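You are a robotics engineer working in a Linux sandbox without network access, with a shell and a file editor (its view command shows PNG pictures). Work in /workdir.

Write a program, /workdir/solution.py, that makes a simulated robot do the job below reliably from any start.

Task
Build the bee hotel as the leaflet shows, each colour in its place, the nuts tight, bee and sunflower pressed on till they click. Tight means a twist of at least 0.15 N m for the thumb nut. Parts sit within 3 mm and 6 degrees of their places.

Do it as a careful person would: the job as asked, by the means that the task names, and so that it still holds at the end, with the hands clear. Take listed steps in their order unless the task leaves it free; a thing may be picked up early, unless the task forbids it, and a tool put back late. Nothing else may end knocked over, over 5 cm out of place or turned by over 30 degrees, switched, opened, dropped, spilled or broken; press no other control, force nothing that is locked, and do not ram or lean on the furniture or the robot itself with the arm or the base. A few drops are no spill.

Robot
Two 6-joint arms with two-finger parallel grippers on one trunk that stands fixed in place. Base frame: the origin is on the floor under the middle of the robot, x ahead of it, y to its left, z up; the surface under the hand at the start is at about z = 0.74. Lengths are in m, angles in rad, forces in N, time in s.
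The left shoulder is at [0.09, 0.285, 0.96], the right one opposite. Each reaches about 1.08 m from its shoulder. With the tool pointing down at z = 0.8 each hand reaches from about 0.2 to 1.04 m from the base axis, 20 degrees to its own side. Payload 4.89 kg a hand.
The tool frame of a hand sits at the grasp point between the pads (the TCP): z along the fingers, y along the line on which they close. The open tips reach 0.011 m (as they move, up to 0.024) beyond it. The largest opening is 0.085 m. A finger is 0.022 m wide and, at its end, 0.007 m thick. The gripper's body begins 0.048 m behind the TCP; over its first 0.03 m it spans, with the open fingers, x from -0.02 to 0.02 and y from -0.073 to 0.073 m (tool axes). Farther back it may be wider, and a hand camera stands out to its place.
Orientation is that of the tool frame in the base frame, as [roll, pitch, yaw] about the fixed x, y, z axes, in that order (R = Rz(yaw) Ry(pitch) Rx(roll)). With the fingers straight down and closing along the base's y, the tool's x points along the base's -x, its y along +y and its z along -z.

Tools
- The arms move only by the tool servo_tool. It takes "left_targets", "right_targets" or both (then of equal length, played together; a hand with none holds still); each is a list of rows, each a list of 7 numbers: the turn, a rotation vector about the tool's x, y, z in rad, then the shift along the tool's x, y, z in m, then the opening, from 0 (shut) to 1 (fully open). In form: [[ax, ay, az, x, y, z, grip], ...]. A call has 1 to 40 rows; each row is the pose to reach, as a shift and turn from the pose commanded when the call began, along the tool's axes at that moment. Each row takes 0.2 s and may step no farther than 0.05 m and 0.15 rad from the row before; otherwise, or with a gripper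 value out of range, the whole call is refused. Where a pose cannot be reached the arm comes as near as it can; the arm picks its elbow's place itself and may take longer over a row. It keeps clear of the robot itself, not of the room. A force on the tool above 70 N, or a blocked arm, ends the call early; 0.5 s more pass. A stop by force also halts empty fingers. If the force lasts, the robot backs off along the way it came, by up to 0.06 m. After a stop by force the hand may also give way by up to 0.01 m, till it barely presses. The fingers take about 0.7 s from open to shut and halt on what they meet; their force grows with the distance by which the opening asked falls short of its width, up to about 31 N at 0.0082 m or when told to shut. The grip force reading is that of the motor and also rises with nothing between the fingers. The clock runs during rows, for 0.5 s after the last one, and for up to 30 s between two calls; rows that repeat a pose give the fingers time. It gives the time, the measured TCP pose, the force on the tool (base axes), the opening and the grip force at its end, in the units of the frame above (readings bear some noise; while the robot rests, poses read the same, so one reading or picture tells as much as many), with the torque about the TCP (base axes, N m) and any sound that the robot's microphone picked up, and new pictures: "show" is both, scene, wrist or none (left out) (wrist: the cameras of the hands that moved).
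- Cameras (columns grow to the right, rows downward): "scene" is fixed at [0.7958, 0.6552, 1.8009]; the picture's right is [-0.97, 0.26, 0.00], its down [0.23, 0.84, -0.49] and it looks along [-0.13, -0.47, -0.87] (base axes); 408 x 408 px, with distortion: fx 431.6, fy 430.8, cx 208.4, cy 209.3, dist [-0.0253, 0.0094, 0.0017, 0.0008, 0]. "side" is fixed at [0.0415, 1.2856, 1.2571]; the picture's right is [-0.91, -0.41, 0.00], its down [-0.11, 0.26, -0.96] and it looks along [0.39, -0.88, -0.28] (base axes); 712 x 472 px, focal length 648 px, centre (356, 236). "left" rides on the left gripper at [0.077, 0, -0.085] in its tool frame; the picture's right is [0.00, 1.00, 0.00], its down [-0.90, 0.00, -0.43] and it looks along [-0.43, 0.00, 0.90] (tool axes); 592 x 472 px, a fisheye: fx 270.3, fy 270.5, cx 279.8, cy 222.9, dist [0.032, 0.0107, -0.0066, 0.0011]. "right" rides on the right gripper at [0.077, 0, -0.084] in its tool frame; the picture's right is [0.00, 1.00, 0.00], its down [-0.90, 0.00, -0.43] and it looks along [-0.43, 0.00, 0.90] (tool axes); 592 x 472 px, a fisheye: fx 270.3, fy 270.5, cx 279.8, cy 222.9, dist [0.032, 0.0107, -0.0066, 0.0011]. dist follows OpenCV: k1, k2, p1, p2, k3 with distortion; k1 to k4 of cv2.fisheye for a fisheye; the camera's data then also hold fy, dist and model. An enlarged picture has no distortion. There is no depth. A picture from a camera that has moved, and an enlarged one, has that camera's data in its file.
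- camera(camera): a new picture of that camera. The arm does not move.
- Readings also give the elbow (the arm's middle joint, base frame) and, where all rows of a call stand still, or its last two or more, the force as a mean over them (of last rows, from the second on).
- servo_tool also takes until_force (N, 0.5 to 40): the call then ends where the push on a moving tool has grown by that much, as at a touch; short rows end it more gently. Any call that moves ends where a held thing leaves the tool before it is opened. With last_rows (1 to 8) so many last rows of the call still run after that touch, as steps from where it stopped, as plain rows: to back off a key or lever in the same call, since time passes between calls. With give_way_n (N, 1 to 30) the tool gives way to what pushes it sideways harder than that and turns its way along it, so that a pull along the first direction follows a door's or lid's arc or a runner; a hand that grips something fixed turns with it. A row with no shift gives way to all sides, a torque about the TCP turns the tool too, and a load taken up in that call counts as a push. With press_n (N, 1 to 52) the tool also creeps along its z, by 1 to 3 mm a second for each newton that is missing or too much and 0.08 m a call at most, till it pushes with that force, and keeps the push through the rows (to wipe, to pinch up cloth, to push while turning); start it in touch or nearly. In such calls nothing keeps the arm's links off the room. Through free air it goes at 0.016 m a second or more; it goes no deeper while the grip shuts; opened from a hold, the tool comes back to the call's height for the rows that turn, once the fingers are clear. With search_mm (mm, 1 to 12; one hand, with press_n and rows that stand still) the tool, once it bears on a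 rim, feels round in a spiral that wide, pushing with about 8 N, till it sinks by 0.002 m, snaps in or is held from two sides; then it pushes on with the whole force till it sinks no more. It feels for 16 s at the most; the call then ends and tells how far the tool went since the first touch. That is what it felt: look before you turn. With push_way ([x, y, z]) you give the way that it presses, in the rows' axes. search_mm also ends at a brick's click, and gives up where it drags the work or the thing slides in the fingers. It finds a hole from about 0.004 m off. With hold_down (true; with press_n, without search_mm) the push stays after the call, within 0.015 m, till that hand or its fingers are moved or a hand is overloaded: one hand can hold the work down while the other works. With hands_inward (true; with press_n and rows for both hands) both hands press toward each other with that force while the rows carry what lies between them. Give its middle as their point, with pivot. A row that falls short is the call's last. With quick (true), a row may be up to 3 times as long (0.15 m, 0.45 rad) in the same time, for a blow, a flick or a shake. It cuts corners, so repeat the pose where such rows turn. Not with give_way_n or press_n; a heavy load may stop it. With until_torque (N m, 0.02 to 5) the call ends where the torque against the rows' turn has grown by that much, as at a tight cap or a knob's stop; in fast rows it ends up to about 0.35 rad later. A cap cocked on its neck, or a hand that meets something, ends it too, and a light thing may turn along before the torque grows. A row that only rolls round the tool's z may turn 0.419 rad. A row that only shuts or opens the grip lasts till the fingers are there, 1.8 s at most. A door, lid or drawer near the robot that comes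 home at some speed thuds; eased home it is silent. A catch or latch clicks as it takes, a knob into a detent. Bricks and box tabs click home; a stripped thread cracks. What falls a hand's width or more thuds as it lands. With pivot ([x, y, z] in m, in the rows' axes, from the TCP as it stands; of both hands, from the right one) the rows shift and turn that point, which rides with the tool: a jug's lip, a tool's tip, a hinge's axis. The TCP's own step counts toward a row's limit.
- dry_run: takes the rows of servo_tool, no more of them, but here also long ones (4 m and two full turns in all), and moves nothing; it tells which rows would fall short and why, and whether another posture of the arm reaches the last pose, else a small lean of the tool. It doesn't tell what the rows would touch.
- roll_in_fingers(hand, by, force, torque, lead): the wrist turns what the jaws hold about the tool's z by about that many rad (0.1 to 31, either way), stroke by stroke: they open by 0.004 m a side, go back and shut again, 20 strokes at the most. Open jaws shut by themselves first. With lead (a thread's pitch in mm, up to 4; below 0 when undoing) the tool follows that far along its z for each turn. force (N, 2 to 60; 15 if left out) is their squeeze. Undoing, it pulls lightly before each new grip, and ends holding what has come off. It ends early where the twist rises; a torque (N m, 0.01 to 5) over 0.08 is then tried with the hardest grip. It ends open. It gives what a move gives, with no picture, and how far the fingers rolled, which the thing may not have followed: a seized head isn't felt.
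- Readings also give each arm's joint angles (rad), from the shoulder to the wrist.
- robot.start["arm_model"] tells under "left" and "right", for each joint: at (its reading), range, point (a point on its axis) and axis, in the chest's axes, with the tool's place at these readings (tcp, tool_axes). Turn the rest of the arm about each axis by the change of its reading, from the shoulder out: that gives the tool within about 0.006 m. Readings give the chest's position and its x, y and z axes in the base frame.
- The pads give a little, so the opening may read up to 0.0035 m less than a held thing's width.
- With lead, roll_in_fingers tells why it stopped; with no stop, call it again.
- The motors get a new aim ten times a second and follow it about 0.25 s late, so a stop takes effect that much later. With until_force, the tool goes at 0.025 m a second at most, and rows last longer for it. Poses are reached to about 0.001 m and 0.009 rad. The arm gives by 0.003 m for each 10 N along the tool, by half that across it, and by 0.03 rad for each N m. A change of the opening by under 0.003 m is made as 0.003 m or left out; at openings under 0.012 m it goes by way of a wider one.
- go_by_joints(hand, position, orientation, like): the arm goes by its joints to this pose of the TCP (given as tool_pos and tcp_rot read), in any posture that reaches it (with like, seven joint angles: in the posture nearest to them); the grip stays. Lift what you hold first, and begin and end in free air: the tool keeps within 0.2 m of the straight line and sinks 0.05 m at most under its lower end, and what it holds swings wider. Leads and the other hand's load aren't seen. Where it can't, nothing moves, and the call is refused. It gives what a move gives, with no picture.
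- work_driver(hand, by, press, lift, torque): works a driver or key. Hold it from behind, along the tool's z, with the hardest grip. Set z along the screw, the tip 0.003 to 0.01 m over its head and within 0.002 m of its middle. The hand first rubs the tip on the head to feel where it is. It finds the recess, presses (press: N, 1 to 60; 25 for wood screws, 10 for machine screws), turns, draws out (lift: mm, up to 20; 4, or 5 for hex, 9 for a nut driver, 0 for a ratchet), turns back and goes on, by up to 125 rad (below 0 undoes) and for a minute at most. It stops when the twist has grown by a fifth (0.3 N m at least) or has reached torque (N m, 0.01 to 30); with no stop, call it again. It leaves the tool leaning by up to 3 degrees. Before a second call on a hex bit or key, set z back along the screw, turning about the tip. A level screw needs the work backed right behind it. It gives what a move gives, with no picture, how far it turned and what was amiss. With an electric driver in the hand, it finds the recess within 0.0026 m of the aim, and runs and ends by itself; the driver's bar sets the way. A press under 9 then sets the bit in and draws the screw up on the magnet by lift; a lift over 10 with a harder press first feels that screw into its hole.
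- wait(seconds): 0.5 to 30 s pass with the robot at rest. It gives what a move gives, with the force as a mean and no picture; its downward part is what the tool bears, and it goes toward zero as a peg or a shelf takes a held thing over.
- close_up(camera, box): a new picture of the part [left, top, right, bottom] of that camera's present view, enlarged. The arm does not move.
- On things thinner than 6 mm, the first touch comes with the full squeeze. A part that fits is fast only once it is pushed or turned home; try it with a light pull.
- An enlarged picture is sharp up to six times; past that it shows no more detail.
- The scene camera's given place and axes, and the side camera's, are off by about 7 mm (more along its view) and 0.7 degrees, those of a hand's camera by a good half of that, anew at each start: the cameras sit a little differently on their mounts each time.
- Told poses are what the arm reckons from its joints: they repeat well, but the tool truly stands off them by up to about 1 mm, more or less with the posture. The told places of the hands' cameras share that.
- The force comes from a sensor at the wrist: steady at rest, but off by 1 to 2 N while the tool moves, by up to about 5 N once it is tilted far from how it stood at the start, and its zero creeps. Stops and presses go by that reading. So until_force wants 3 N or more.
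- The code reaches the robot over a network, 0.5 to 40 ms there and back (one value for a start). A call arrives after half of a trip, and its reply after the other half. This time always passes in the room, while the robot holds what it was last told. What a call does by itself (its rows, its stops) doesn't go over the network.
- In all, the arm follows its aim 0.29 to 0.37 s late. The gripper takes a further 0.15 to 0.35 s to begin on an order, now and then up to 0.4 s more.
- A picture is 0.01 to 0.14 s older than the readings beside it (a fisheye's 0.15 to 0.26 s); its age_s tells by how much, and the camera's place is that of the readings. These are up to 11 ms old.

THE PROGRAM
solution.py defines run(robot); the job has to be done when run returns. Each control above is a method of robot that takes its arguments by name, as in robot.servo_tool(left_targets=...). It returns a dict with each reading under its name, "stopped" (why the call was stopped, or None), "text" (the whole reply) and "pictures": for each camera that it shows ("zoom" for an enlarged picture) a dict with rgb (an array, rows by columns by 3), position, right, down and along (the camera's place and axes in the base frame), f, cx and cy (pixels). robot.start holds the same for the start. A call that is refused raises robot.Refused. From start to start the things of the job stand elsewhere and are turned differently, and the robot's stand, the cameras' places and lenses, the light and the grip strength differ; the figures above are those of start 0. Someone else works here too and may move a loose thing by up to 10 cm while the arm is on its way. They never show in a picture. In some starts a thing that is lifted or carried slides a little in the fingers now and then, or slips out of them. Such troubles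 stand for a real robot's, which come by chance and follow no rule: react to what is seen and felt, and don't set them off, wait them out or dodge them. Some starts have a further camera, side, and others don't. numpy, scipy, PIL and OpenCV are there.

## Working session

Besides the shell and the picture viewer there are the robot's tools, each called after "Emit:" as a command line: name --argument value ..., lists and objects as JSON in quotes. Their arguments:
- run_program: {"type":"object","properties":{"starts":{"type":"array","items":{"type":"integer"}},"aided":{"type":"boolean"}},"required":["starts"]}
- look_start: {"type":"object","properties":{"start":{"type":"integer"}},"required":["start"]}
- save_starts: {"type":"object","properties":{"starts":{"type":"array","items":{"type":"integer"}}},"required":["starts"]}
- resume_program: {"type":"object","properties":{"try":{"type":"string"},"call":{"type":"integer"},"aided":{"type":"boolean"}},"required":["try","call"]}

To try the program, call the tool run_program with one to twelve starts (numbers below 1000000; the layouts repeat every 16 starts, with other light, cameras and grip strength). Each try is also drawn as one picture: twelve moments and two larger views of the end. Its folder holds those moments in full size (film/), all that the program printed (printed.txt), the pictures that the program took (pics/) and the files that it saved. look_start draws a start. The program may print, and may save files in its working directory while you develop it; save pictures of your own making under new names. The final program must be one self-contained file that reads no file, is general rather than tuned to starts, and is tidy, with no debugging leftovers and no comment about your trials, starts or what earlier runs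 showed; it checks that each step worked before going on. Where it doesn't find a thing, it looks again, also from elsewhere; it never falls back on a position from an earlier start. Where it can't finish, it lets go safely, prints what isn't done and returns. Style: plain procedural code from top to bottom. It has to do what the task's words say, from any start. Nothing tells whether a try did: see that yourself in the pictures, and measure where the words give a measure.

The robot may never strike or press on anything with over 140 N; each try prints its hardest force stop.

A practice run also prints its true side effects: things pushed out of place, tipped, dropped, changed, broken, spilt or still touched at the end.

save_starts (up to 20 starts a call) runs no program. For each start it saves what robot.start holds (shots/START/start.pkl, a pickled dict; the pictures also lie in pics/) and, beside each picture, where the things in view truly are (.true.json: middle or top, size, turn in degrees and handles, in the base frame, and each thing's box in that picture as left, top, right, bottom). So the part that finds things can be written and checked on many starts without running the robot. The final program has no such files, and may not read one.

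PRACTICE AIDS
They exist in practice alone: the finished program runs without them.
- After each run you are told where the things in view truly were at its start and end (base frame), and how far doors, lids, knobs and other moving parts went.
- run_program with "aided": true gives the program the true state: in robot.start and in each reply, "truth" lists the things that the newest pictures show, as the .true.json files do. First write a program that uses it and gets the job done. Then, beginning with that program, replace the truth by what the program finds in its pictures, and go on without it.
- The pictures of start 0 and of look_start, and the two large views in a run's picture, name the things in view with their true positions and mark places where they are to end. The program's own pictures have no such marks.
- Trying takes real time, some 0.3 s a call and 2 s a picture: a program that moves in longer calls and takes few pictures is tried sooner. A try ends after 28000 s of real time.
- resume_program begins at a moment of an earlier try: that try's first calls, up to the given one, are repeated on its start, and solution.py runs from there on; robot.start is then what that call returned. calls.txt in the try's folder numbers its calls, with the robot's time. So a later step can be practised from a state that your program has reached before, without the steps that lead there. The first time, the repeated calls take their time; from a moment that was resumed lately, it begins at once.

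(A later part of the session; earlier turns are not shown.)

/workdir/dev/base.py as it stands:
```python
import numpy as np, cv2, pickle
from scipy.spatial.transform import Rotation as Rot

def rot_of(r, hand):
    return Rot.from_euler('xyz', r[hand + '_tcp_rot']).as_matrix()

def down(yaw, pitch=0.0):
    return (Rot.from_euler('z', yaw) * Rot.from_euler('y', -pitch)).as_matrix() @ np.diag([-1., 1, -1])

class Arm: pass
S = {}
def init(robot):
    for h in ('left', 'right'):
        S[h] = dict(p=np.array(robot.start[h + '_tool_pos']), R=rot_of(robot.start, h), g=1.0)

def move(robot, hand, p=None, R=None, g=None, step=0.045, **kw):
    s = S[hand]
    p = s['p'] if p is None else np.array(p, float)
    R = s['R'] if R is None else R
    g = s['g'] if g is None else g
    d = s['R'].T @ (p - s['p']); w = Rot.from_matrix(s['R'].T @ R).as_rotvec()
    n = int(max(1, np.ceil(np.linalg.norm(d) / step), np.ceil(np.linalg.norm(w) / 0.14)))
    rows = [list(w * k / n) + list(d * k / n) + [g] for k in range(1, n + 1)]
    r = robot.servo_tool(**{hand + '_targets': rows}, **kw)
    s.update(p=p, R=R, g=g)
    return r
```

Emit:
run_program --starts '[0]' --aided true

```text
start 0: the program ran to its end; ended at 6 s after 7 calls; force stops 0; side effects: none; picture: runs/002_start0/film.png
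truly, at the start (base frame, m): hexagon back board middle [0.478, -0.015, 0.785], turned 99.0 degrees; brown bamboo cane middle [0.801, 0.171, 0.767], turned 94.0 degrees; beige bamboo cane middle [0.724, 0.496, 0.767], turned 24.0 degrees; green bamboo cane middle [0.839, 0.285, 0.767], turned -66.0 degrees; beige bamboo cane middle [0.705, 0.413, 0.767], turned 133.0 degrees; green bamboo cane middle [0.452, 0.12, 0.767], turned -70.0 degrees; beige bamboo cane middle [0.739, -0.07, 0.767], turned -67.0 degrees; green bamboo cane middle [0.647, 0.432, 0.767], turned 101.0 degrees; yellow wall slat middle [0.616, 0.15, 0.781], turned -90.0 degrees; yellow wall slat middle [0.658, 0.15, 0.781], turned -90.0 degrees; yellow wall slat middle [0.7, 0.15, 0.781], turned -90.0 degrees; white wall slat middle [0.598, -0.182, 0.781], turned -95.0 degrees; white wall slat middle [0.639, -0.185, 0.781], turned -95.0 degrees; white wall slat middle [0.681, -0.188, 0.781], turned -95.0 degrees; hexagon rim middle [0.889, -0.457, 0.747], turned -28.0 degrees; thumb nut middle [0.806, 0.11, 0.747], turned -76.0 degrees
truly, at the end (base frame, m): hexagon back board middle [0.478, -0.015, 0.785], turned 99.0 degrees; brown bamboo cane middle [0.801, 0.171, 0.767], turned 94.0 degrees; beige bamboo cane middle [0.724, 0.496, 0.767], turned 24.0 degrees; green bamboo cane middle [0.839, 0.285, 0.767], turned -66.0 degrees; beige bamboo cane middle [0.705, 0.413, 0.767], turned 133.0 degrees; green bamboo cane middle [0.452, 0.12, 0.767], turned -70.0 degrees; beige bamboo cane middle [0.739, -0.07, 0.767], turned -67.0 degrees; green bamboo cane middle [0.647, 0.432, 0.767], turned 101.0 degrees; yellow wall slat middle [0.616, 0.15, 0.781], turned -90.0 degrees; yellow wall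 slat middle [0.658, 0.15, 0.781], turned -90.0 degrees; yellow wall slat middle [0.7, 0.15, 0.781], turned -90.0 degrees; white wall slat middle [0.598, -0.182, 0.781], turned -95.0 degrees; white wall slat middle [0.639, -0.185, 0.781], turned -95.0 degrees; white wall slat middle [0.681, -0.188, 0.781], turned -95.0 degrees; hexagon rim middle [0.889, -0.457, 0.747], turned -28.0 degrees; thumb nut middle [0.806, 0.11, 0.747], turned -76.0 degrees
time_s: 2.2
left_tool_pos: [0.6135, 0.4052, 0.9979]
left_tcp_rot: [-3.14, 0.0, 3.141]
left_ft_force: [0.3, -0.5, -0.4]
left_torque: [0.05, 0.04, -0.01]
left_grip_width: 0.0851
left_grip_force: 0.0
left_joint angles: [-0.218, 0.168, 0.0, 1.766, 1.932, 1.569, -0.218]
left_elbow: [0.1298, 0.4282, 1.3789]
right_tool_pos: [0.7998, 0.0005, 1.02]
right_tcp_rot: [-3.136, 0.751, -3.135]
right_ft_force: [-0.8, -0.9, 1.8]
right_torque: [0.13, 0.14, 0.07]
right_grip_width: 0.0851
right_grip_force: 0.0
right_joint angles: [0.442, 0.674, 0.0, 1.318, 2.69, 1.868, 0.328]
right_elbow: [0.2959, -0.3002, 1.2918]
right joints allow a turn about the tool's z of: [2.618, -3.316]
chest position: [0.0001, 0.0003, 0.9601]
chest axes: [[1.0, 0.0001, -0.0001], [-0.0001, 1.0, 0.0], [0.0001, 0.0, 1.0]]
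{'stopped': <class 'NoneType'>, 'text': <class 'str'>, 'time_s': <class 'float'>, 'left_tool_pos': <class 'list'>, 'left_tcp_rot': <class 'list'>, 'left_ft_force': <class 'list'>, 'left_torque': <class 'list'>, 'left_grip_width': <class 'float'>, 'left_grip_force': <class 'float'>, 'left_joint angles': <class 'list'>, 'left_elbow': <class 'list'>, 'right_tool_pos': <class 'list'>, 'right_tcp_rot': <class 'list'>, 'right_ft_force': <class 'list'>, 'right_torque': <class 'list'>, 'right_grip_width': <class 'float'>, 'right_grip_force': <class 'float'>, 'right_joint angles': <class 'list'>, 'right_elbow': <class 'list'>, "right joints allow a turn about the tool's z of": <class 'list'>, 'chest position': <class 'list'>, 'chest axes': <class 'list'>, 'truth': <class 'list'>, 'pictures': <class 'dict'>}
1.56 times; it has an f, cx and cy of its own
{'position': array([6.8600e-01, 3.0000e-04, 1.0289e+00]), 'right': array([-0.0039,  1.    , -0.004 ]), 'down': array([0.3674, 0.0051, 0.93  ]), 'along': array([ 0.93  ,  0.0022, -0.3674]), 'f': 420.7, 'cx': 246.5, 'cy': 390.8, 'age_s': 0.185, 'rgb': (592, 592, 3)}
```

```bash
cd /workdir; ls -R runs/002_start0; cat runs/002_start0/calls.txt; cat runs/002_start0/pics/*zoom*.json; python3 -c "
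from PIL import Image
import glob
fs=sorted(glob.glob('runs/002_start0/pics/*.png'))
print([(f,Image.open(f).size) for f in fs])
"
```

```text
runs/002_start0:
calls.txt
film
film.png
pics
printed.txt
solution.py

runs/002_start0/film:
00_0s.png
01_0s.png
02_0s.png
03_6s.png
04_6s.png
05_6s.png
06_6s.png
07_6s.png
08_6s.png
09_6s.png
10_6s.png
11_6s.png

runs/002_start0/pics:
000_left.json
000_left.png
000_right.json
000_right.png
000_scene.json
000_scene.png
000_side.json
000_side.png
001_right.json
001_right.png
002_zoom.json
002_zoom.png
003_right.json
003_right.png
004_zoom.json
004_zoom.png
005_zoom.json
005_zoom.png
006_right.json
006_right.png
008_zoom.json
008_zoom.png
1 2.2 s servo_tool
2 2.2 s close_up
3 3.5 s servo_tool
4 3.5 s close_up
5 3.6 s close_up
6 5.8 s servo_tool
7 5.8 s close_up
{"position": [0.686, 0.0003, 1.0289], "right": [-0.0039, 1.0, -0.004], "down": [0.3674, 0.0051, 0.93], "along": [0.93, 0.0022, -0.3674], "f": 420.7, "cx": 246.5, "cy": 390.8, "age_s": 0.185}{"position": [0.7585, 0.0004, 1.1018], "right": [0.0002, 1.0, -0.003], "down": [0.7003, 0.0021, 0.7139], "along": [0.7139, -0.0022, -0.7003], "f": 420.7, "cx": 246.5, "cy": 390.8, "age_s": 0.193}{"position": [0.7958, 0.6552, 1.8009], "right": [-0.9655, 0.2603, 0.0], "down": [0.2271, 0.8426, -0.4883], "along": [-0.1271, -0.4715, -0.8727], "f": 918.2, "cx": 452.3, "cy": 278.2, "age_s": 0.126}{"position": [0.471, -0.015, 1.0171], "right": [-0.0014, 1.0, -0.0002], "down": [0.9693, 0.0015, 0.2459], "along": [0.2459, 0.0002, -0.9693], "f": 420.7, "cx": 246.5, "cy": 390.8, "age_s": 0.172}[('runs/002_start0/pics/000_left.png', (592, 472)), ('runs/002_start0/pics/000_right.png', (592, 472)), ('runs/002_start0/pics/000_scene.png', (408, 408)), ('runs/002_start0/pics/000_side.png', (712, 472)), ('runs/002_start0/pics/001_right.png',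 (592, 472)), ('runs/002_start0/pics/002_zoom.png', (592, 592)), ('runs/002_start0/pics/003_right.png', (592, 472)), ('runs/002_start0/pics/004_zoom.png', (592, 592)), ('runs/002_start0/pics/005_zoom.png', (408, 408)), ('runs/002_start0/pics/006_right.png', (592, 472)), ('runs/002_start0/pics/008_zoom.png', (592, 592))]
```

View /workdir/runs/002_start0/film.png

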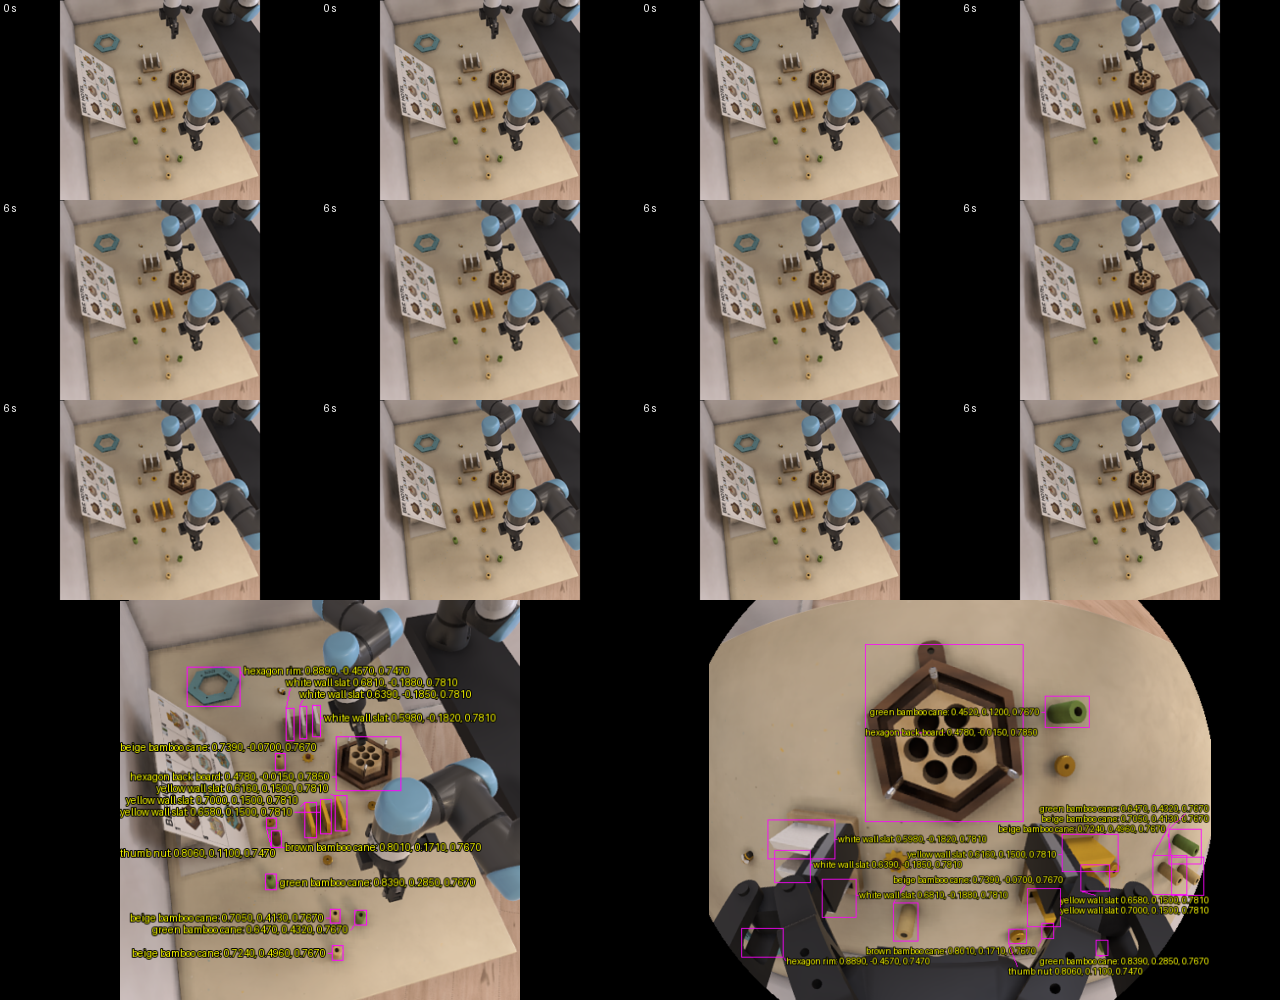

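```bash
cd /workdir; cat > dev/sheet.py <<'EOF'
import sys
from PIL import Image, ImageDraw
def sheet(fs, out, cols=3, size=None):
    ims=[Image.open(f).convert('RGB') for f in fs]
    if size: ims=[i.resize((size,int(size*i.size[1]/i.size[0])),Image.LANCZOS) for i in ims]
    w=max(i.size[0] for i in ims); h=max(i.size[1] for i in ims)
    rows=(len(ims)+cols-1)//cols
    S=Image.new('RGB',(w*cols,h*rows))
    for k,i in enumerate(ims):
        ImageDraw.Draw(i).text((3,3),'/'.join(fs[k].split('/')[-3:]).replace('pics/',''),fill=(255,0,255))
        S.paste(i,(w*(k%cols),h*(k//cols)))
    S.save(out)
if __name__=='__main__':
    sheet(sys.argv[4:],sys.argv[1],int(sys.argv[2]),int(sys.argv[3]) or None)
EOF
cd runs/002_start0/pics; python3 /workdir/dev/sheet.py /workdir/pics/s.png 3 0 001_right.png 002_zoom.png 003_right.png 004_zoom.png 006_right.png 008_zoom.png
```

```text
(no output)
```

View /workdir/pics/s.png

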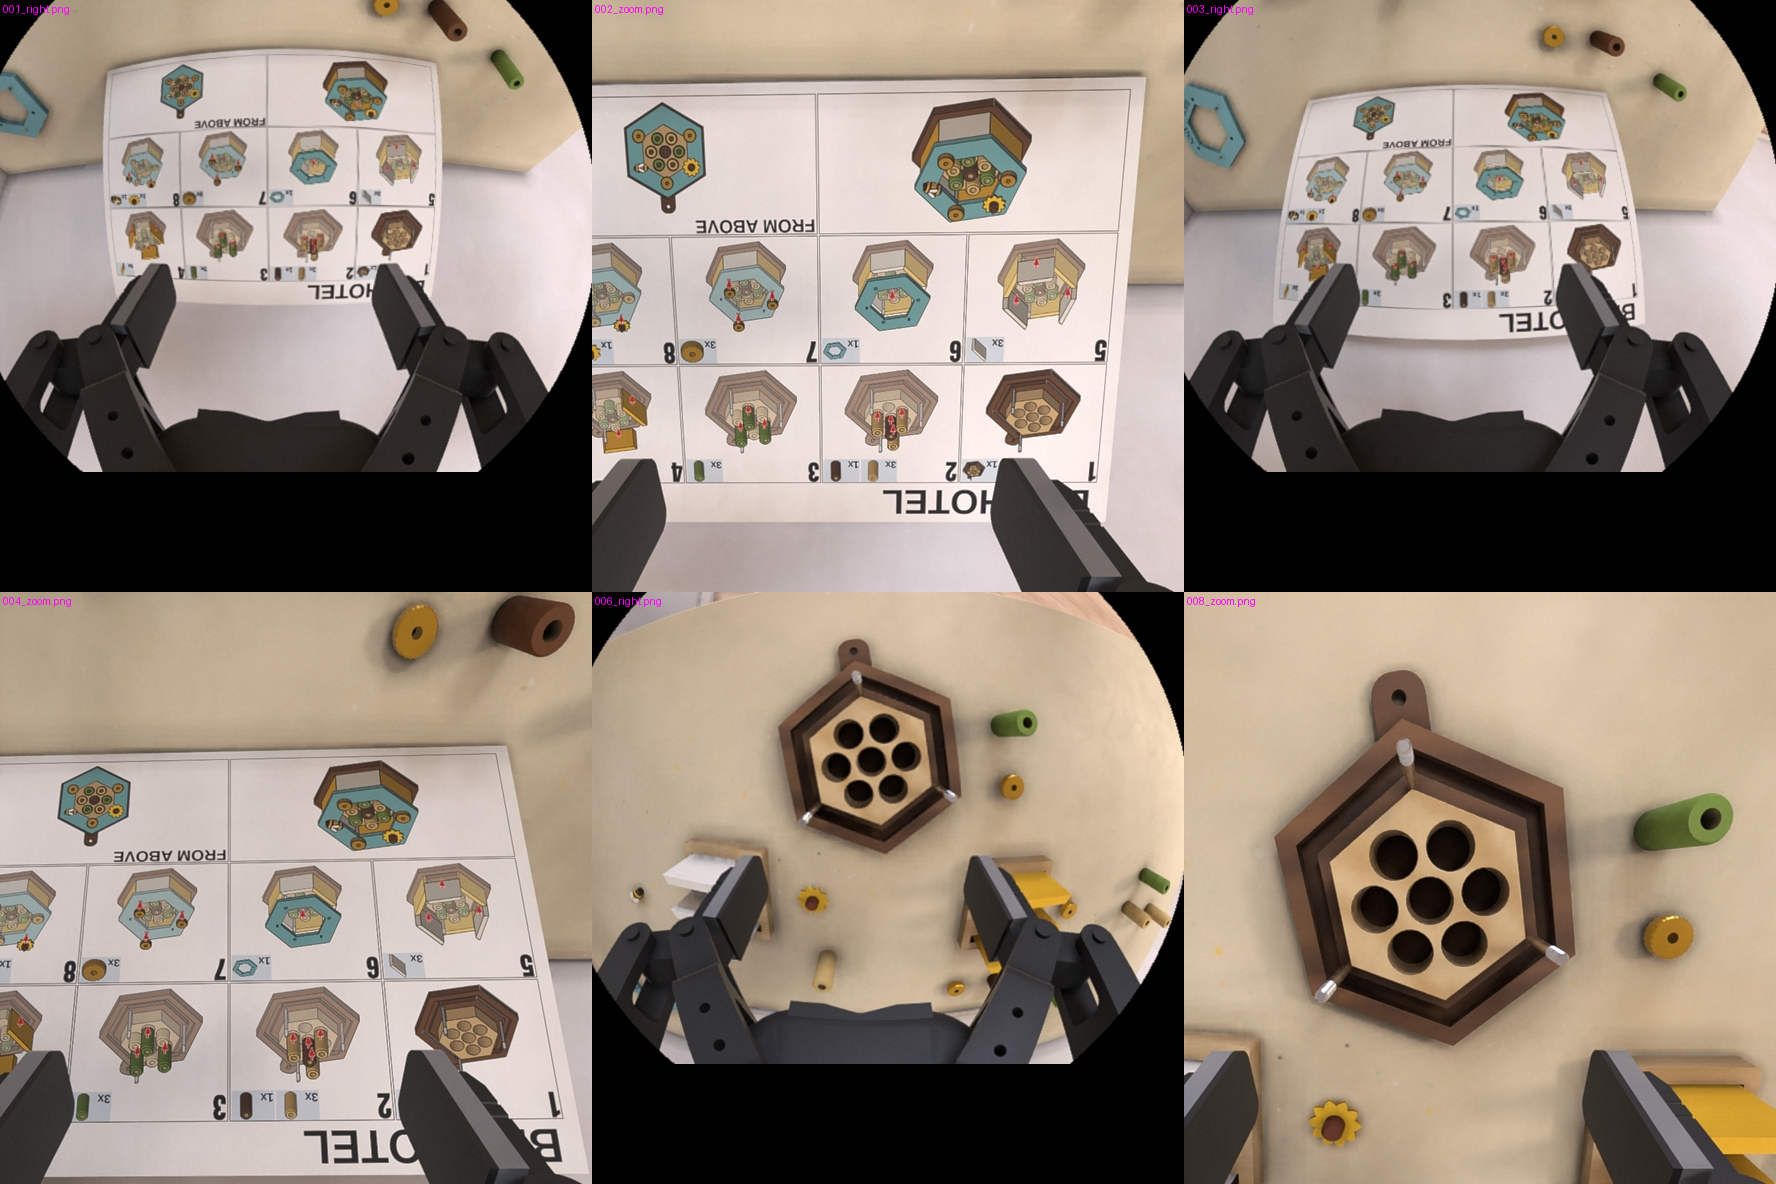

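```bash
cd /workdir; cat dev/base.py > solution.py; cat >> solution.py <<'EOF'

def proj(c, P):
    d = np.array(P) - c['position']
    x, y, z = d @ c['right'], d @ c['down'], d @ c['along']
    r = np.hypot(x, y); t = np.arctan2(r, z); k = c['dist']
    td = t * (1 + k[0]*t**2 + k[1]*t**4 + k[2]*t**6 + k[3]*t**8)
    return c['cx'] + c['f'] * td * x / r, c['cy'] + c['fy'] * td * y / r

def run(robot):
    init(robot)
    def zoom(name, box, flip=False):
        r = robot.close_up(camera='right', box=[int(b) for b in box])
        im = r['pictures']['zoom']['rgb']
        if flip: im = im[::-1, ::-1]
        cv2.imwrite(name + '.png', im[..., ::-1])
    r = move(robot, 'right', [0.80, 0.0, 1.04], down(0, 0.75), show='wrist')
    c = r['pictures']['right']
    cv2.imwrite('leaf.png', c['rgb'][::-1, ::-1, ::-1])
    for i, (x, y) in enumerate([(397, 222), (313, 222), (226, 222), (145, 222), (400, 148), (313, 148), (222, 148), (143, 148), (355, 78), (183, 78)]):
        zoom('panel%d' % i, [x - 47, y - 47, x + 47, y + 47], True)
    def at(name, P, half, pitch=-0.44, dist=0.2, yaw=0):
        R = down(yaw, pitch)
        along = R @ np.array([-0.43, 0, 0.9])
        d = along - 0.2 * (R @ np.array([-0.9, 0, -0.43]))
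        cam = np.array(P) - dist * d / np.linalg.norm(d)
        r = move(robot, 'right', cam - R @ np.array([0.077, 0, -0.084]), R, show='wrist')
        u, v = proj(r['pictures']['right'], P)
        zoom(name, [u - half, v - half, u + half, v + half])
    at('rim', [0.889, -0.457, 0.75], 125, pitch=-0.2, dist=0.25)
    at('rim2', [0.889, -0.457, 0.75], 125, pitch=0.6, dist=0.3)
    at('bee', [0.63, -0.34, 0.75], 70, pitch=-0.2, dist=0.25)
    at('bee2', [0.63, -0.34, 0.75], 70, pitch=0.6, dist=0.3)
    at('rack', [0.639, -0.185, 0.77], 100, pitch=-0.2, dist=0.28)
    at('rack2', [0.639, -0.185, 0.77], 100, pitch=0.6, dist=0.3, yaw=1.2)
    at('flower', [0.645, -0.075, 0.75], 50, pitch=-0.2, dist=0.25)
    at('flower2', [0.645, -0.075, 0.75], 50, pitch=0.5, dist=0.33)
    at('board2', [0.478, -0.015, 0.77], 100, pitch=0.6, dist=0.3, yaw=1.2)
EOF
```

```text
(no output)
```

Emit:
run_program --starts '[0]'

```text
start 0: the program ran to its end; ended at 24 s after 29 calls; force stops 0; side effects: none; picture: runs/003_start0/film.png
truly, at the start (base frame, m): hexagon back board middle [0.478, -0.015, 0.785], turned 99.0 degrees; brown bamboo cane middle [0.801, 0.171, 0.767], turned 94.0 degrees; beige bamboo cane middle [0.724, 0.496, 0.767], turned 24.0 degrees; green bamboo cane middle [0.839, 0.285, 0.767], turned -66.0 degrees; beige bamboo cane middle [0.705, 0.413, 0.767], turned 133.0 degrees; green bamboo cane middle [0.452, 0.12, 0.767], turned -70.0 degrees; beige bamboo cane middle [0.739, -0.07, 0.767], turned -67.0 degrees; green bamboo cane middle [0.647, 0.432, 0.767], turned 101.0 degrees; yellow wall slat middle [0.616, 0.15, 0.781], turned -90.0 degrees; yellow wall slat middle [0.658, 0.15, 0.781], turned -90.0 degrees; yellow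 wall slat middle [0.7, 0.15, 0.781], turned -90.0 degrees; white wall slat middle [0.598, -0.182, 0.781], turned -95.0 degrees; white wall slat middle [0.639, -0.185, 0.781], turned -95.0 degrees; white wall slat middle [0.681, -0.188, 0.781], turned -95.0 degrees; hexagon rim middle [0.889, -0.457, 0.747], turned -28.0 degrees; thumb nut middle [0.806, 0.11, 0.747], turned -76.0 degrees
truly, at the end (base frame, m): hexagon back board middle [0.478, -0.015, 0.785], turned 99.0 degrees; brown bamboo cane middle [0.801, 0.171, 0.767], turned 94.0 degrees; beige bamboo cane middle [0.724, 0.496, 0.767], turned 24.0 degrees; green bamboo cane middle [0.839, 0.285, 0.767], turned -66.0 degrees; beige bamboo cane middle [0.705, 0.413, 0.767], turned 133.0 degrees; green bamboo cane middle [0.452, 0.12, 0.767], turned -70.0 degrees; beige bamboo cane middle [0.739, -0.07, 0.767], turned -67.0 degrees; green bamboo cane middle [0.647, 0.432, 0.767], turned 101.0 degrees; yellow wall slat middle [0.616, 0.15, 0.781], turned -90.0 degrees; yellow wall slat middle [0.658, 0.15, 0.781], turned -90.0 degrees; yellow wall slat middle [0.7, 0.15, 0.781], turned -90.0 degrees; white wall slat middle [0.598, -0.182, 0.781], turned -95.0 degrees; white wall slat middle [0.639, -0.185, 0.781], turned -95.0 degrees; white wall slat middle [0.681, -0.188, 0.781], turned -95.0 degrees; hexagon rim middle [0.889, -0.457, 0.747], turned -28.0 degrees; thumb nut middle [0.806, 0.11, 0.747], turned -76.0 degrees
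```

```bash
cd /workdir/runs/003_start0; ls; python3 /workdir/dev/sheet.py /workdir/pics/s.png 4 450 panel?.png leaf.png;  python3 /workdir/dev/sheet.py /workdir/pics/s2.png 3 0 rim.png rim2.png bee.png bee2.png rack.png rack2.png flower.png flower2.png board2.png
```

```text
bee.png
bee2.png
board2.png
calls.txt
film
film.png
flower.png
flower2.png
leaf.png
panel0.png
panel1.png
panel2.png
panel3.png
panel4.png
panel5.png
panel6.png
panel7.png
panel8.png
panel9.png
pics
printed.txt
rack.png
rack2.png
rim.png
rim2.png
solution.py
```

View /workdir/pics/s.png

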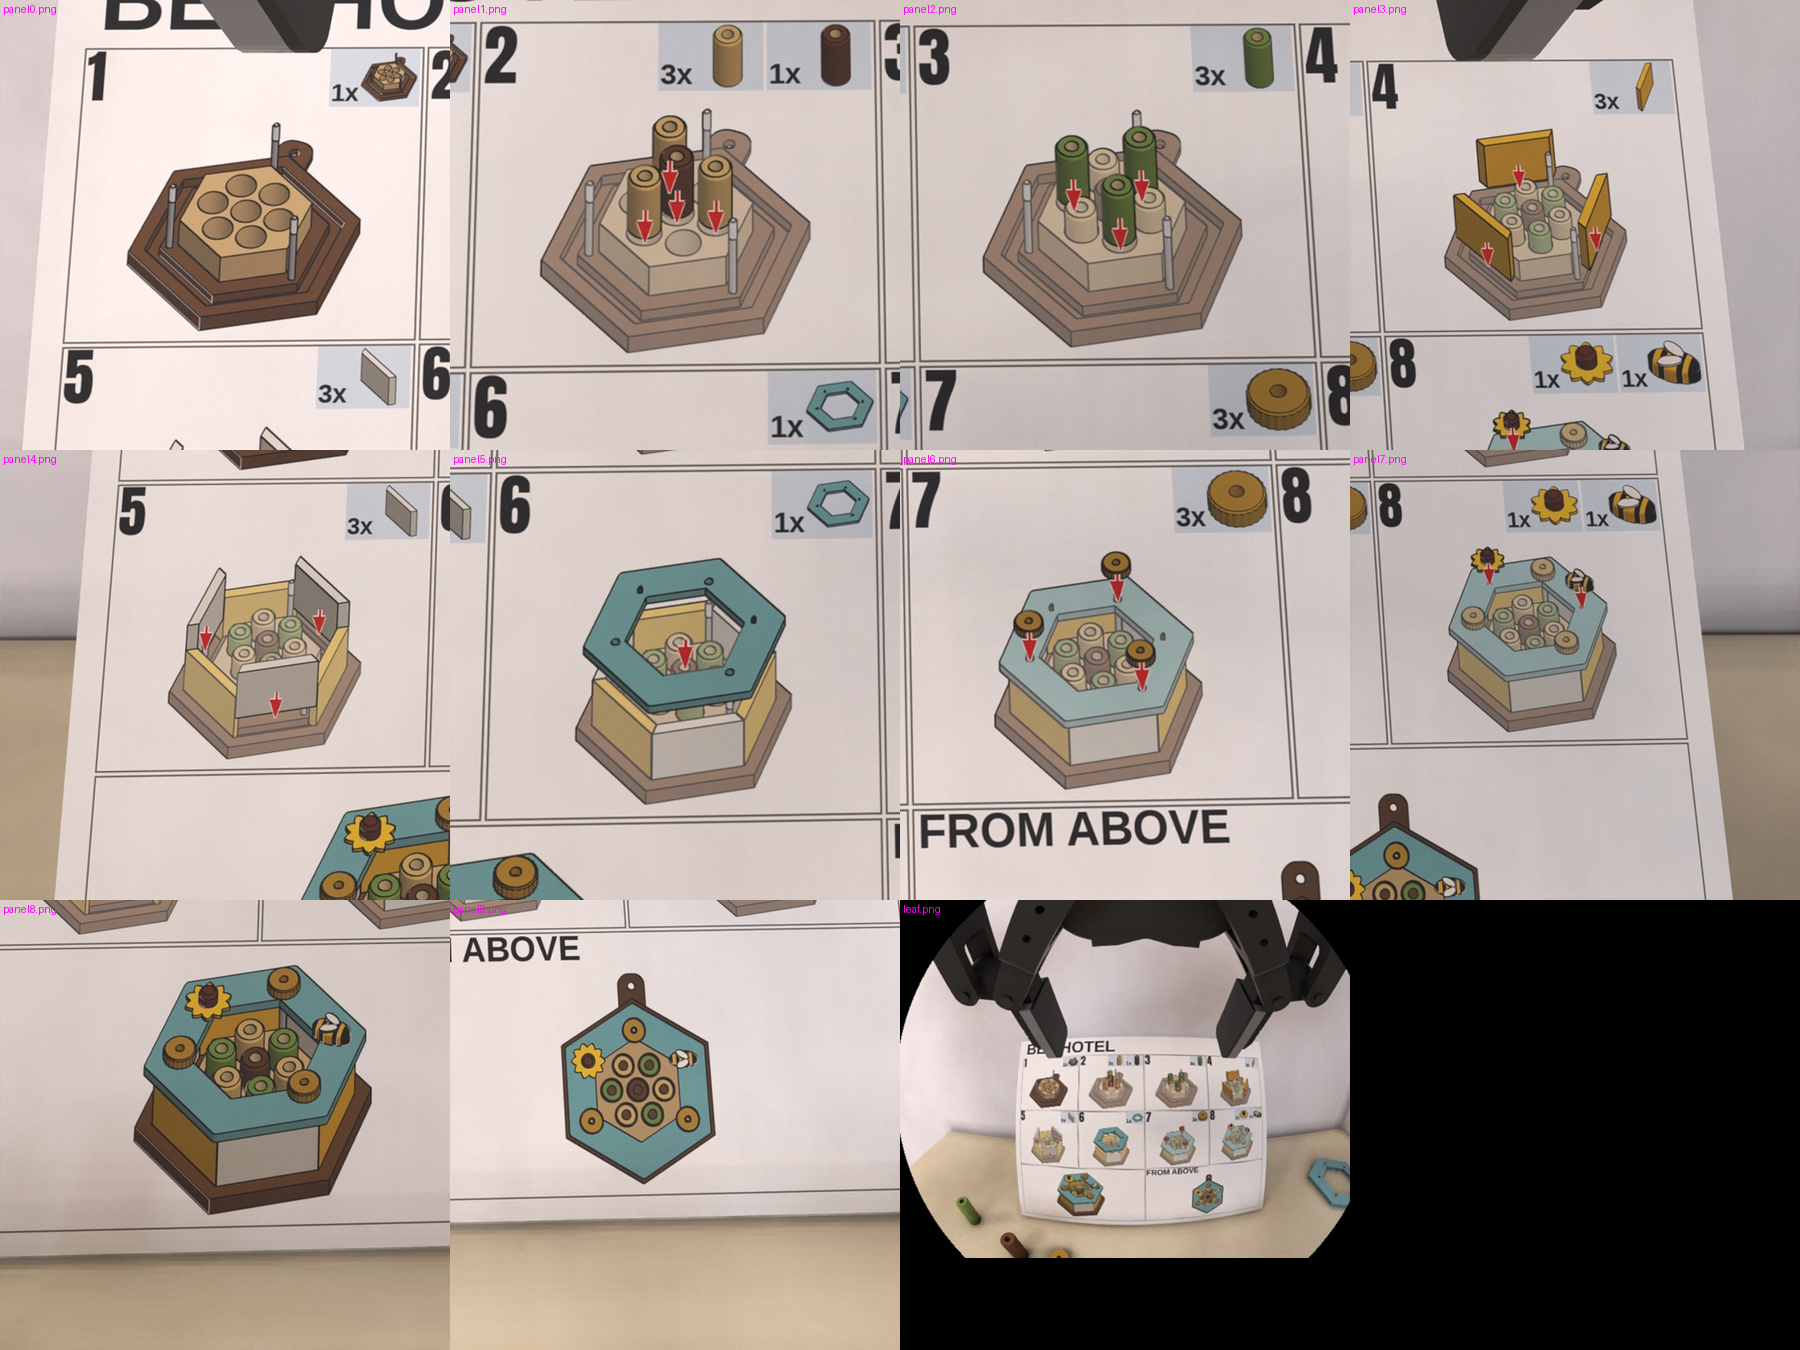

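View /workdir/pics/s2.png

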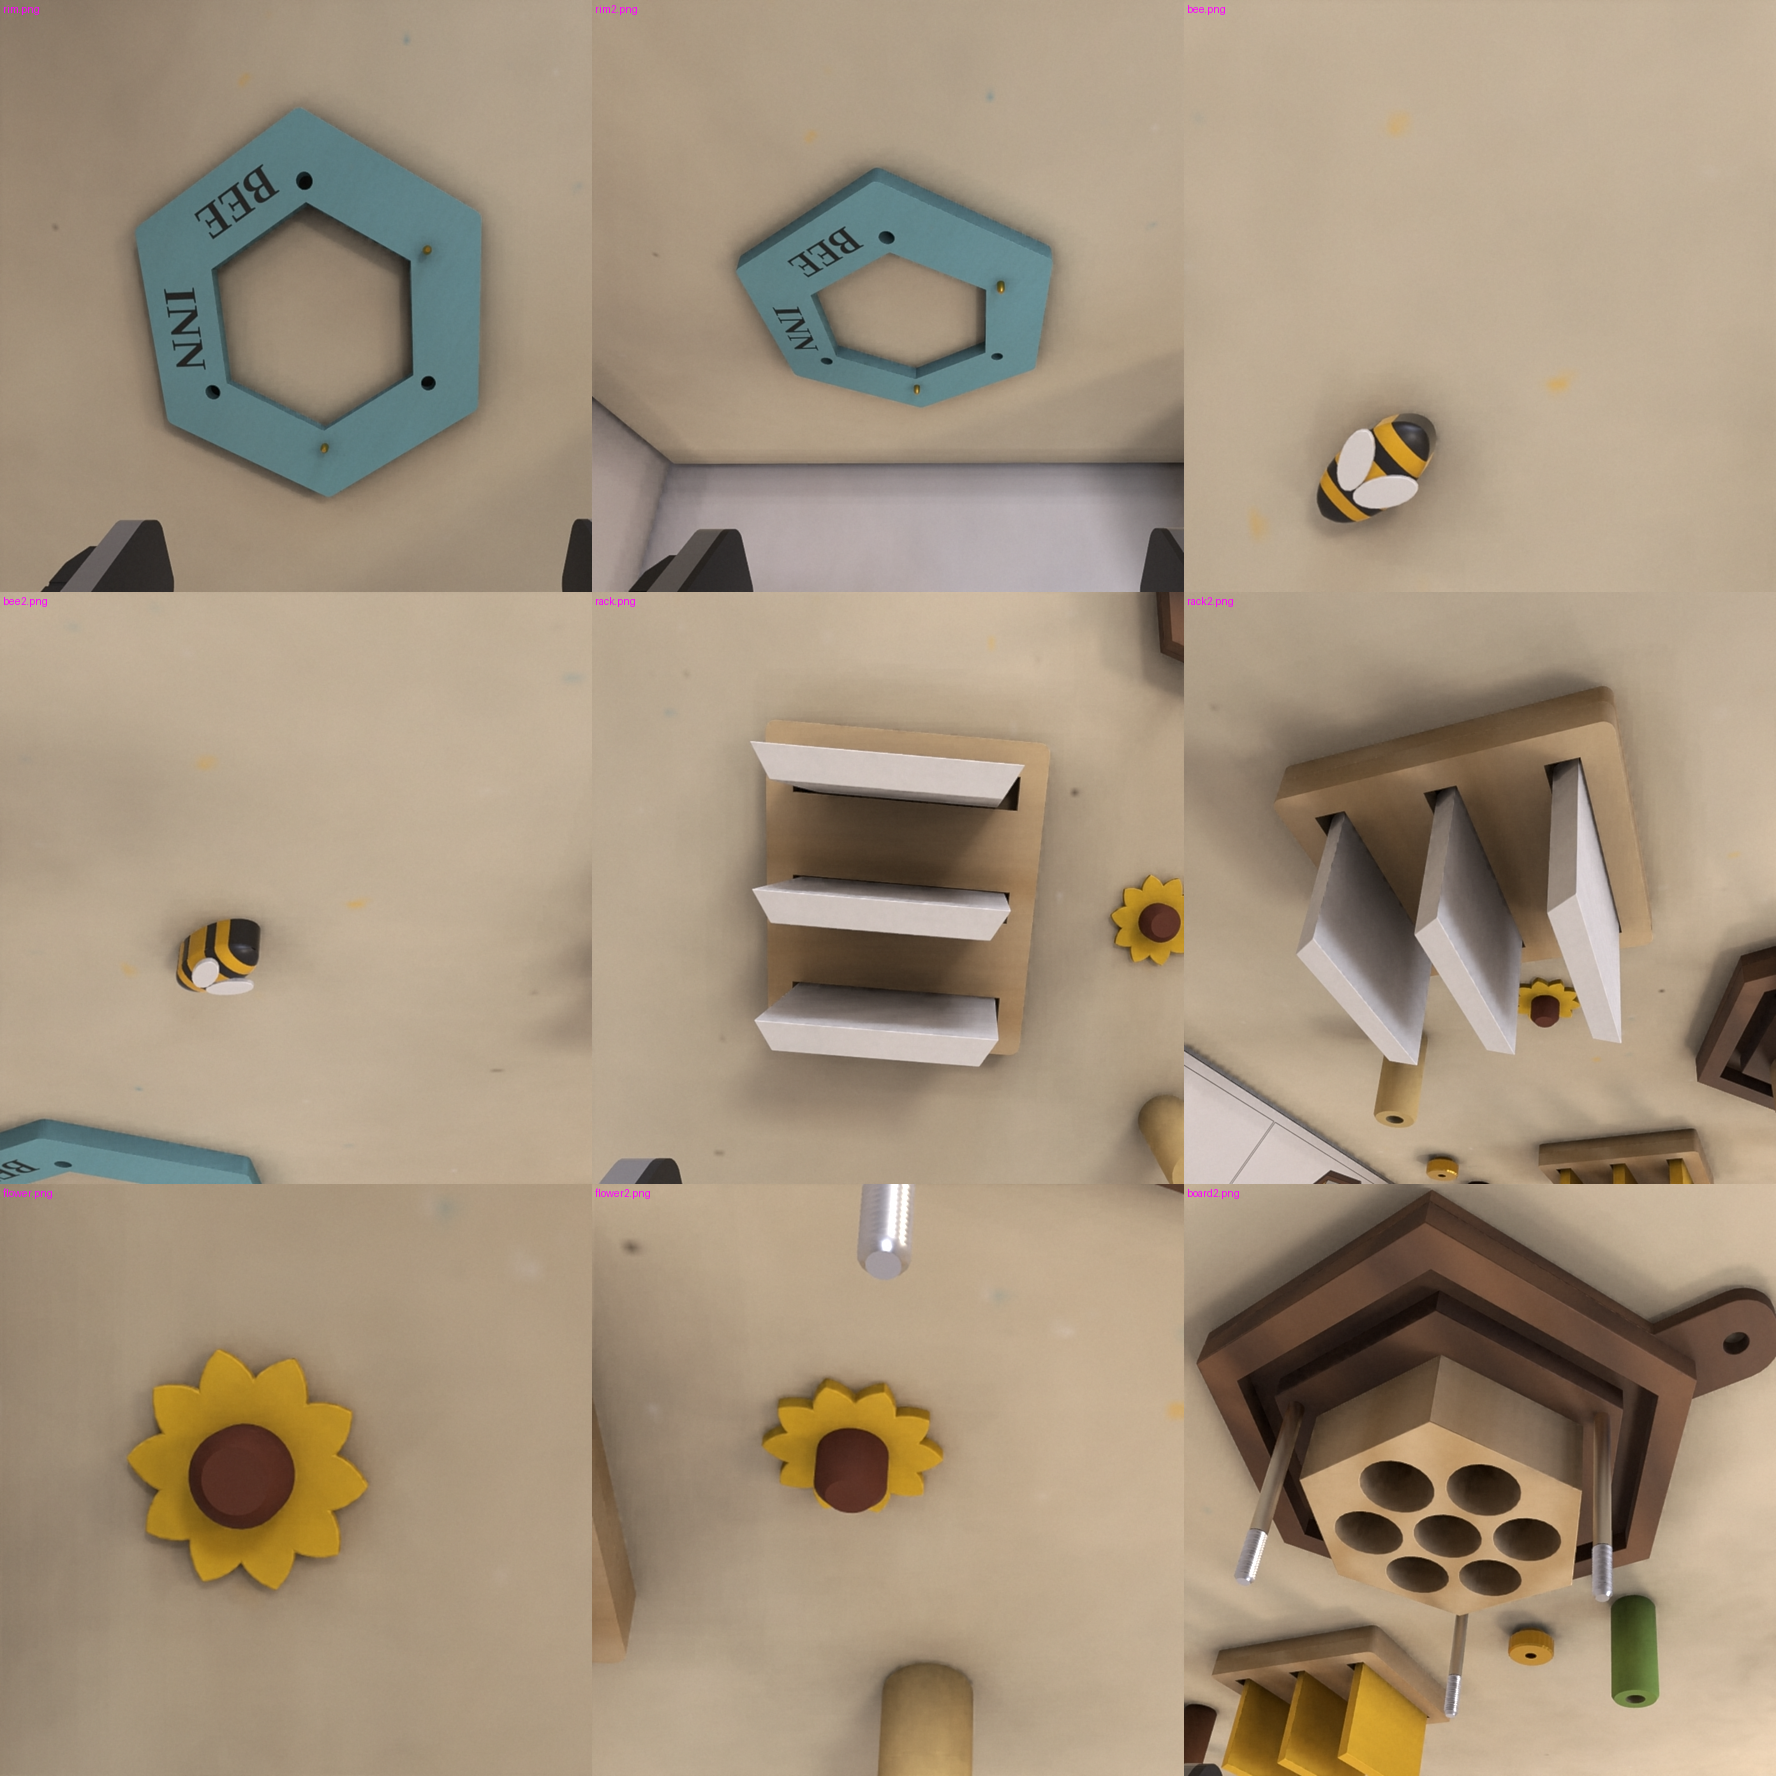

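```bash
cd /workdir; python3 - <<'EOF'
import pickle, numpy as np
np.set_printoptions(precision=3,suppress=True,linewidth=200)
for s in range(16):
    d=pickle.load(open(f'shots/{s}/start.pkl','rb'))
    p=d['pictures']['right']
    print(s,d['left_tool_pos'],d['right_tool_pos'],np.array(d['left_tcp_rot']),d['arm_model']['left']['point'][0],list(d['pictures']),p['rgb'].shape,p['f'],p['cx'],p['cy'],p.get('model'), d['chest position'])
EOF
cat dev/base.py > solution.py; cat >> solution.py <<'EOF'

def both(robot, pl, pr, Rl, Rr, **kw):
    T = {}
    for h, p, R in (('left', pl, Rl), ('right', pr, Rr)):
        s = S[h]
        T[h] = (s['R'].T @ (np.array(p) - s['p']), Rot.from_matrix(s['R'].T @ R).as_rotvec())
        s.update(p=np.array(p), R=R)
    n = int(max(max(np.ceil(np.linalg.norm(d) / 0.045), np.ceil(np.linalg.norm(w) / 0.14)) for d, w in T.values()))
    return robot.servo_tool(**{h + '_targets': [list(w * min(k, n) / n) + list(d * min(k, n) / n) + [1] for k in range(1, n + 3)] for h, (d, w) in T.items()}, **kw)

def run(robot):
    init(robot)
    out = []
    for x, z, pitch in ((0.55, 1.06, 0), (0.70, 1.06, 0), (0.84, 1.08, 0.15)):
        r = both(robot, [x, 0.24, z], [x, -0.30, z], down(0, pitch), down(0, pitch), show='wrist')
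        out.append(r)
    r = both(robot, [0.6, 0.45, 1.1], [0.8, -0.1, 1.12], down(0), down(0, 0.6))
    r = robot.camera(camera='right'); out.append(r)
    im = r['pictures']['right']['rgb'].astype(int)
    m = ((im[..., 1] - im[..., 0] > 15) & (im[..., 2] - im[..., 0] > 15)).astype(np.uint8)
    m[:, :110] = 0
    n, lab, st, cen = cv2.connectedComponentsWithStats(cv2.dilate(m, np.ones((5, 5), np.uint8)))
    k = [i for i in range(1, n) if st[i, 4] > 150]
    k = sorted(k, key=lambda i: cen[i][1])[:2]
    for j, i in enumerate(k):
        x, y = cen[i]
        r = robot.close_up(camera='right', box=[int(x - 35), int(max(0, y - 35)), int(x + 35), int(y + 35)])
        cv2.imwrite('leaf%d.png' % j, r['pictures']['zoom']['rgb'][::-1, ::-1, ::-1])
    pickle.dump([{k: v for k, v in r.items()} for r in out], open('survey.pkl', 'wb'))
EOF
```

```text
0 [0.6134, 0.4051, 0.998] [0.5518, -0.0972, 1.0868] [-3.14   0.     3.141] [0.06, 0.42, 0.0] ['scene', 'right', 'left', 'side'] (472, 592, 3) 270.3 279.8 222.9 fisheye [-0.0, 0.0003, 0.9601]
1 [0.518, 0.2121, 1.0624] [0.7123, -0.3352, 0.9894] [-3.141 -0.001 -3.14 ] [0.06, 0.42, 0.0] ['scene', 'right', 'left', 'side'] (472, 592, 3) 270.3 279.8 222.9 fisheye [-0.0, 0.0001, 0.96]
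2 [0.6501, 0.3216, 1.0167] [0.5454, -0.1314, 1.0909] [3.141 0.    3.141] [0.06, 0.42, 0.0] ['scene', 'right', 'left', 'side'] (472, 592, 3) 270.3 279.8 222.9 fisheye [0.0001, 0.0001, 0.9599]
3 [0.5851, 0.2791, 0.9866] [0.6553, -0.2526, 1.0341] [-3.141  0.    -3.142] [0.06, 0.42, 0.0] ['scene', 'right', 'left', 'side'] (472, 592, 3) 270.3 279.8 222.9 fisheye [0.0001, 0.0001, 0.9599]
4 [0.6787, 0.2798, 1.072] [0.653, -0.3655, 0.9857] [3.142 0.    3.142] [0.06, 0.42, 0.0] ['scene', 'right', 'left', 'side'] (472, 592, 3) 270.3 279.8 222.9 fisheye [-0.0001, 0.0, 0.96]
5 [0.6123, 0.1533, 1.0646] [0.5846, -0.2745, 1.0174] [-3.142 -0.002 -3.141] [0.06, 0.42, 0.0] ['scene', 'right', 'left', 'side'] (472, 592, 3) 270.3 279.8 222.9 fisheye [0.0, -0.0001, 0.9601]
6 [0.5179, 0.215, 1.0792] [0.6609, -0.4174, 1.0524] [-3.141  0.     3.141] [0.06, 0.42, 0.0] ['scene', 'right', 'left', 'side'] (472, 592, 3) 270.3 279.8 222.9 fisheye [0.0, 0.0, 0.9598]
7 [0.6802, 0.2678, 1.0066] [0.6695, -0.3503, 1.034] [ 3.142  0.    -3.141] [0.06, 0.42, 0.0] ['scene', 'right', 'left', 'side'] (472, 592, 3) 270.3 279.8 222.9 fisheye [-0.0, 0.0002, 0.96]
8 [0.717, 0.2758, 0.9951] [0.5244, -0.198, 1.0216] [-3.141 -0.002  3.142] [0.06, 0.42, 0.0] ['scene', 'right', 'left', 'side'] (472, 592, 3) 270.3 279.8 222.9 fisheye [0.0, -0.0001, 0.9601]
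9 [0.7057, 0.2485, 1.012] [0.563, -0.3065, 1.0507] [3.142 0.    3.141] [0.06, 0.42, 0.0] ['scene', 'right', 'left', 'side'] (472, 592, 3) 270.3 279.8 222.9 fisheye [0.0, -0.0001, 0.9601]
10 [0.4963, 0.2612, 1.0357] [0.5829, -0.165, 1.0172] [ 3.14   0.    -3.141] [0.06, 0.42, 0.0] ['scene', 'right', 'left', 'side'] (472, 592, 3) 270.3 279.8 222.9 fisheye [0.0002, -0.0, 0.9599]
11 [0.5304, 0.1804, 1.0849] [0.581, -0.2786, 1.0043] [3.141 0.    3.141] [0.06, 0.42, 0.0] ['scene', 'right', 'left', 'side'] (472, 592, 3) 270.3 279.8 222.9 fisheye [0.0002, 0.0002, 0.96]
12 [0.6611, 0.3901, 1.0416] [0.5211, -0.2062, 1.0863] [3.141 0.    3.142] [0.06, 0.42, 0.0] ['scene', 'right', 'left', 'side'] (472, 592, 3) 270.3 279.8 222.9 fisheye [-0.0001, 0.0001, 0.96]
13 [0.6721, 0.2423, 1.0073] [0.5709, -0.2854, 1.0745] [-3.142  0.    -3.14 ] [0.06, 0.42, 0.0] ['scene', 'right', 'left', 'side'] (472, 592, 3) 270.3 279.8 222.9 fisheye [-0.0001, 0.0001, 0.96]
14 [0.6257, 0.112, 1.0343] [0.5818, -0.4011, 1.0017] [-3.141  0.     3.14 ] [0.06, 0.42, 0.0] ['scene', 'right', 'left', 'side'] (472, 592, 3) 270.3 279.8 222.9 fisheye [0.0001, 0.0001, 0.9601]
15 [0.5324, 0.3012, 1.0941] [0.5241, -0.1977, 1.0749] [-3.141  0.    -3.142] [0.06, 0.42, 0.0] ['scene', 'right', 'left', 'side'] (472, 592, 3) 270.3 279.8 222.9 fisheye [0.0002, -0.0, 0.9599]
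```

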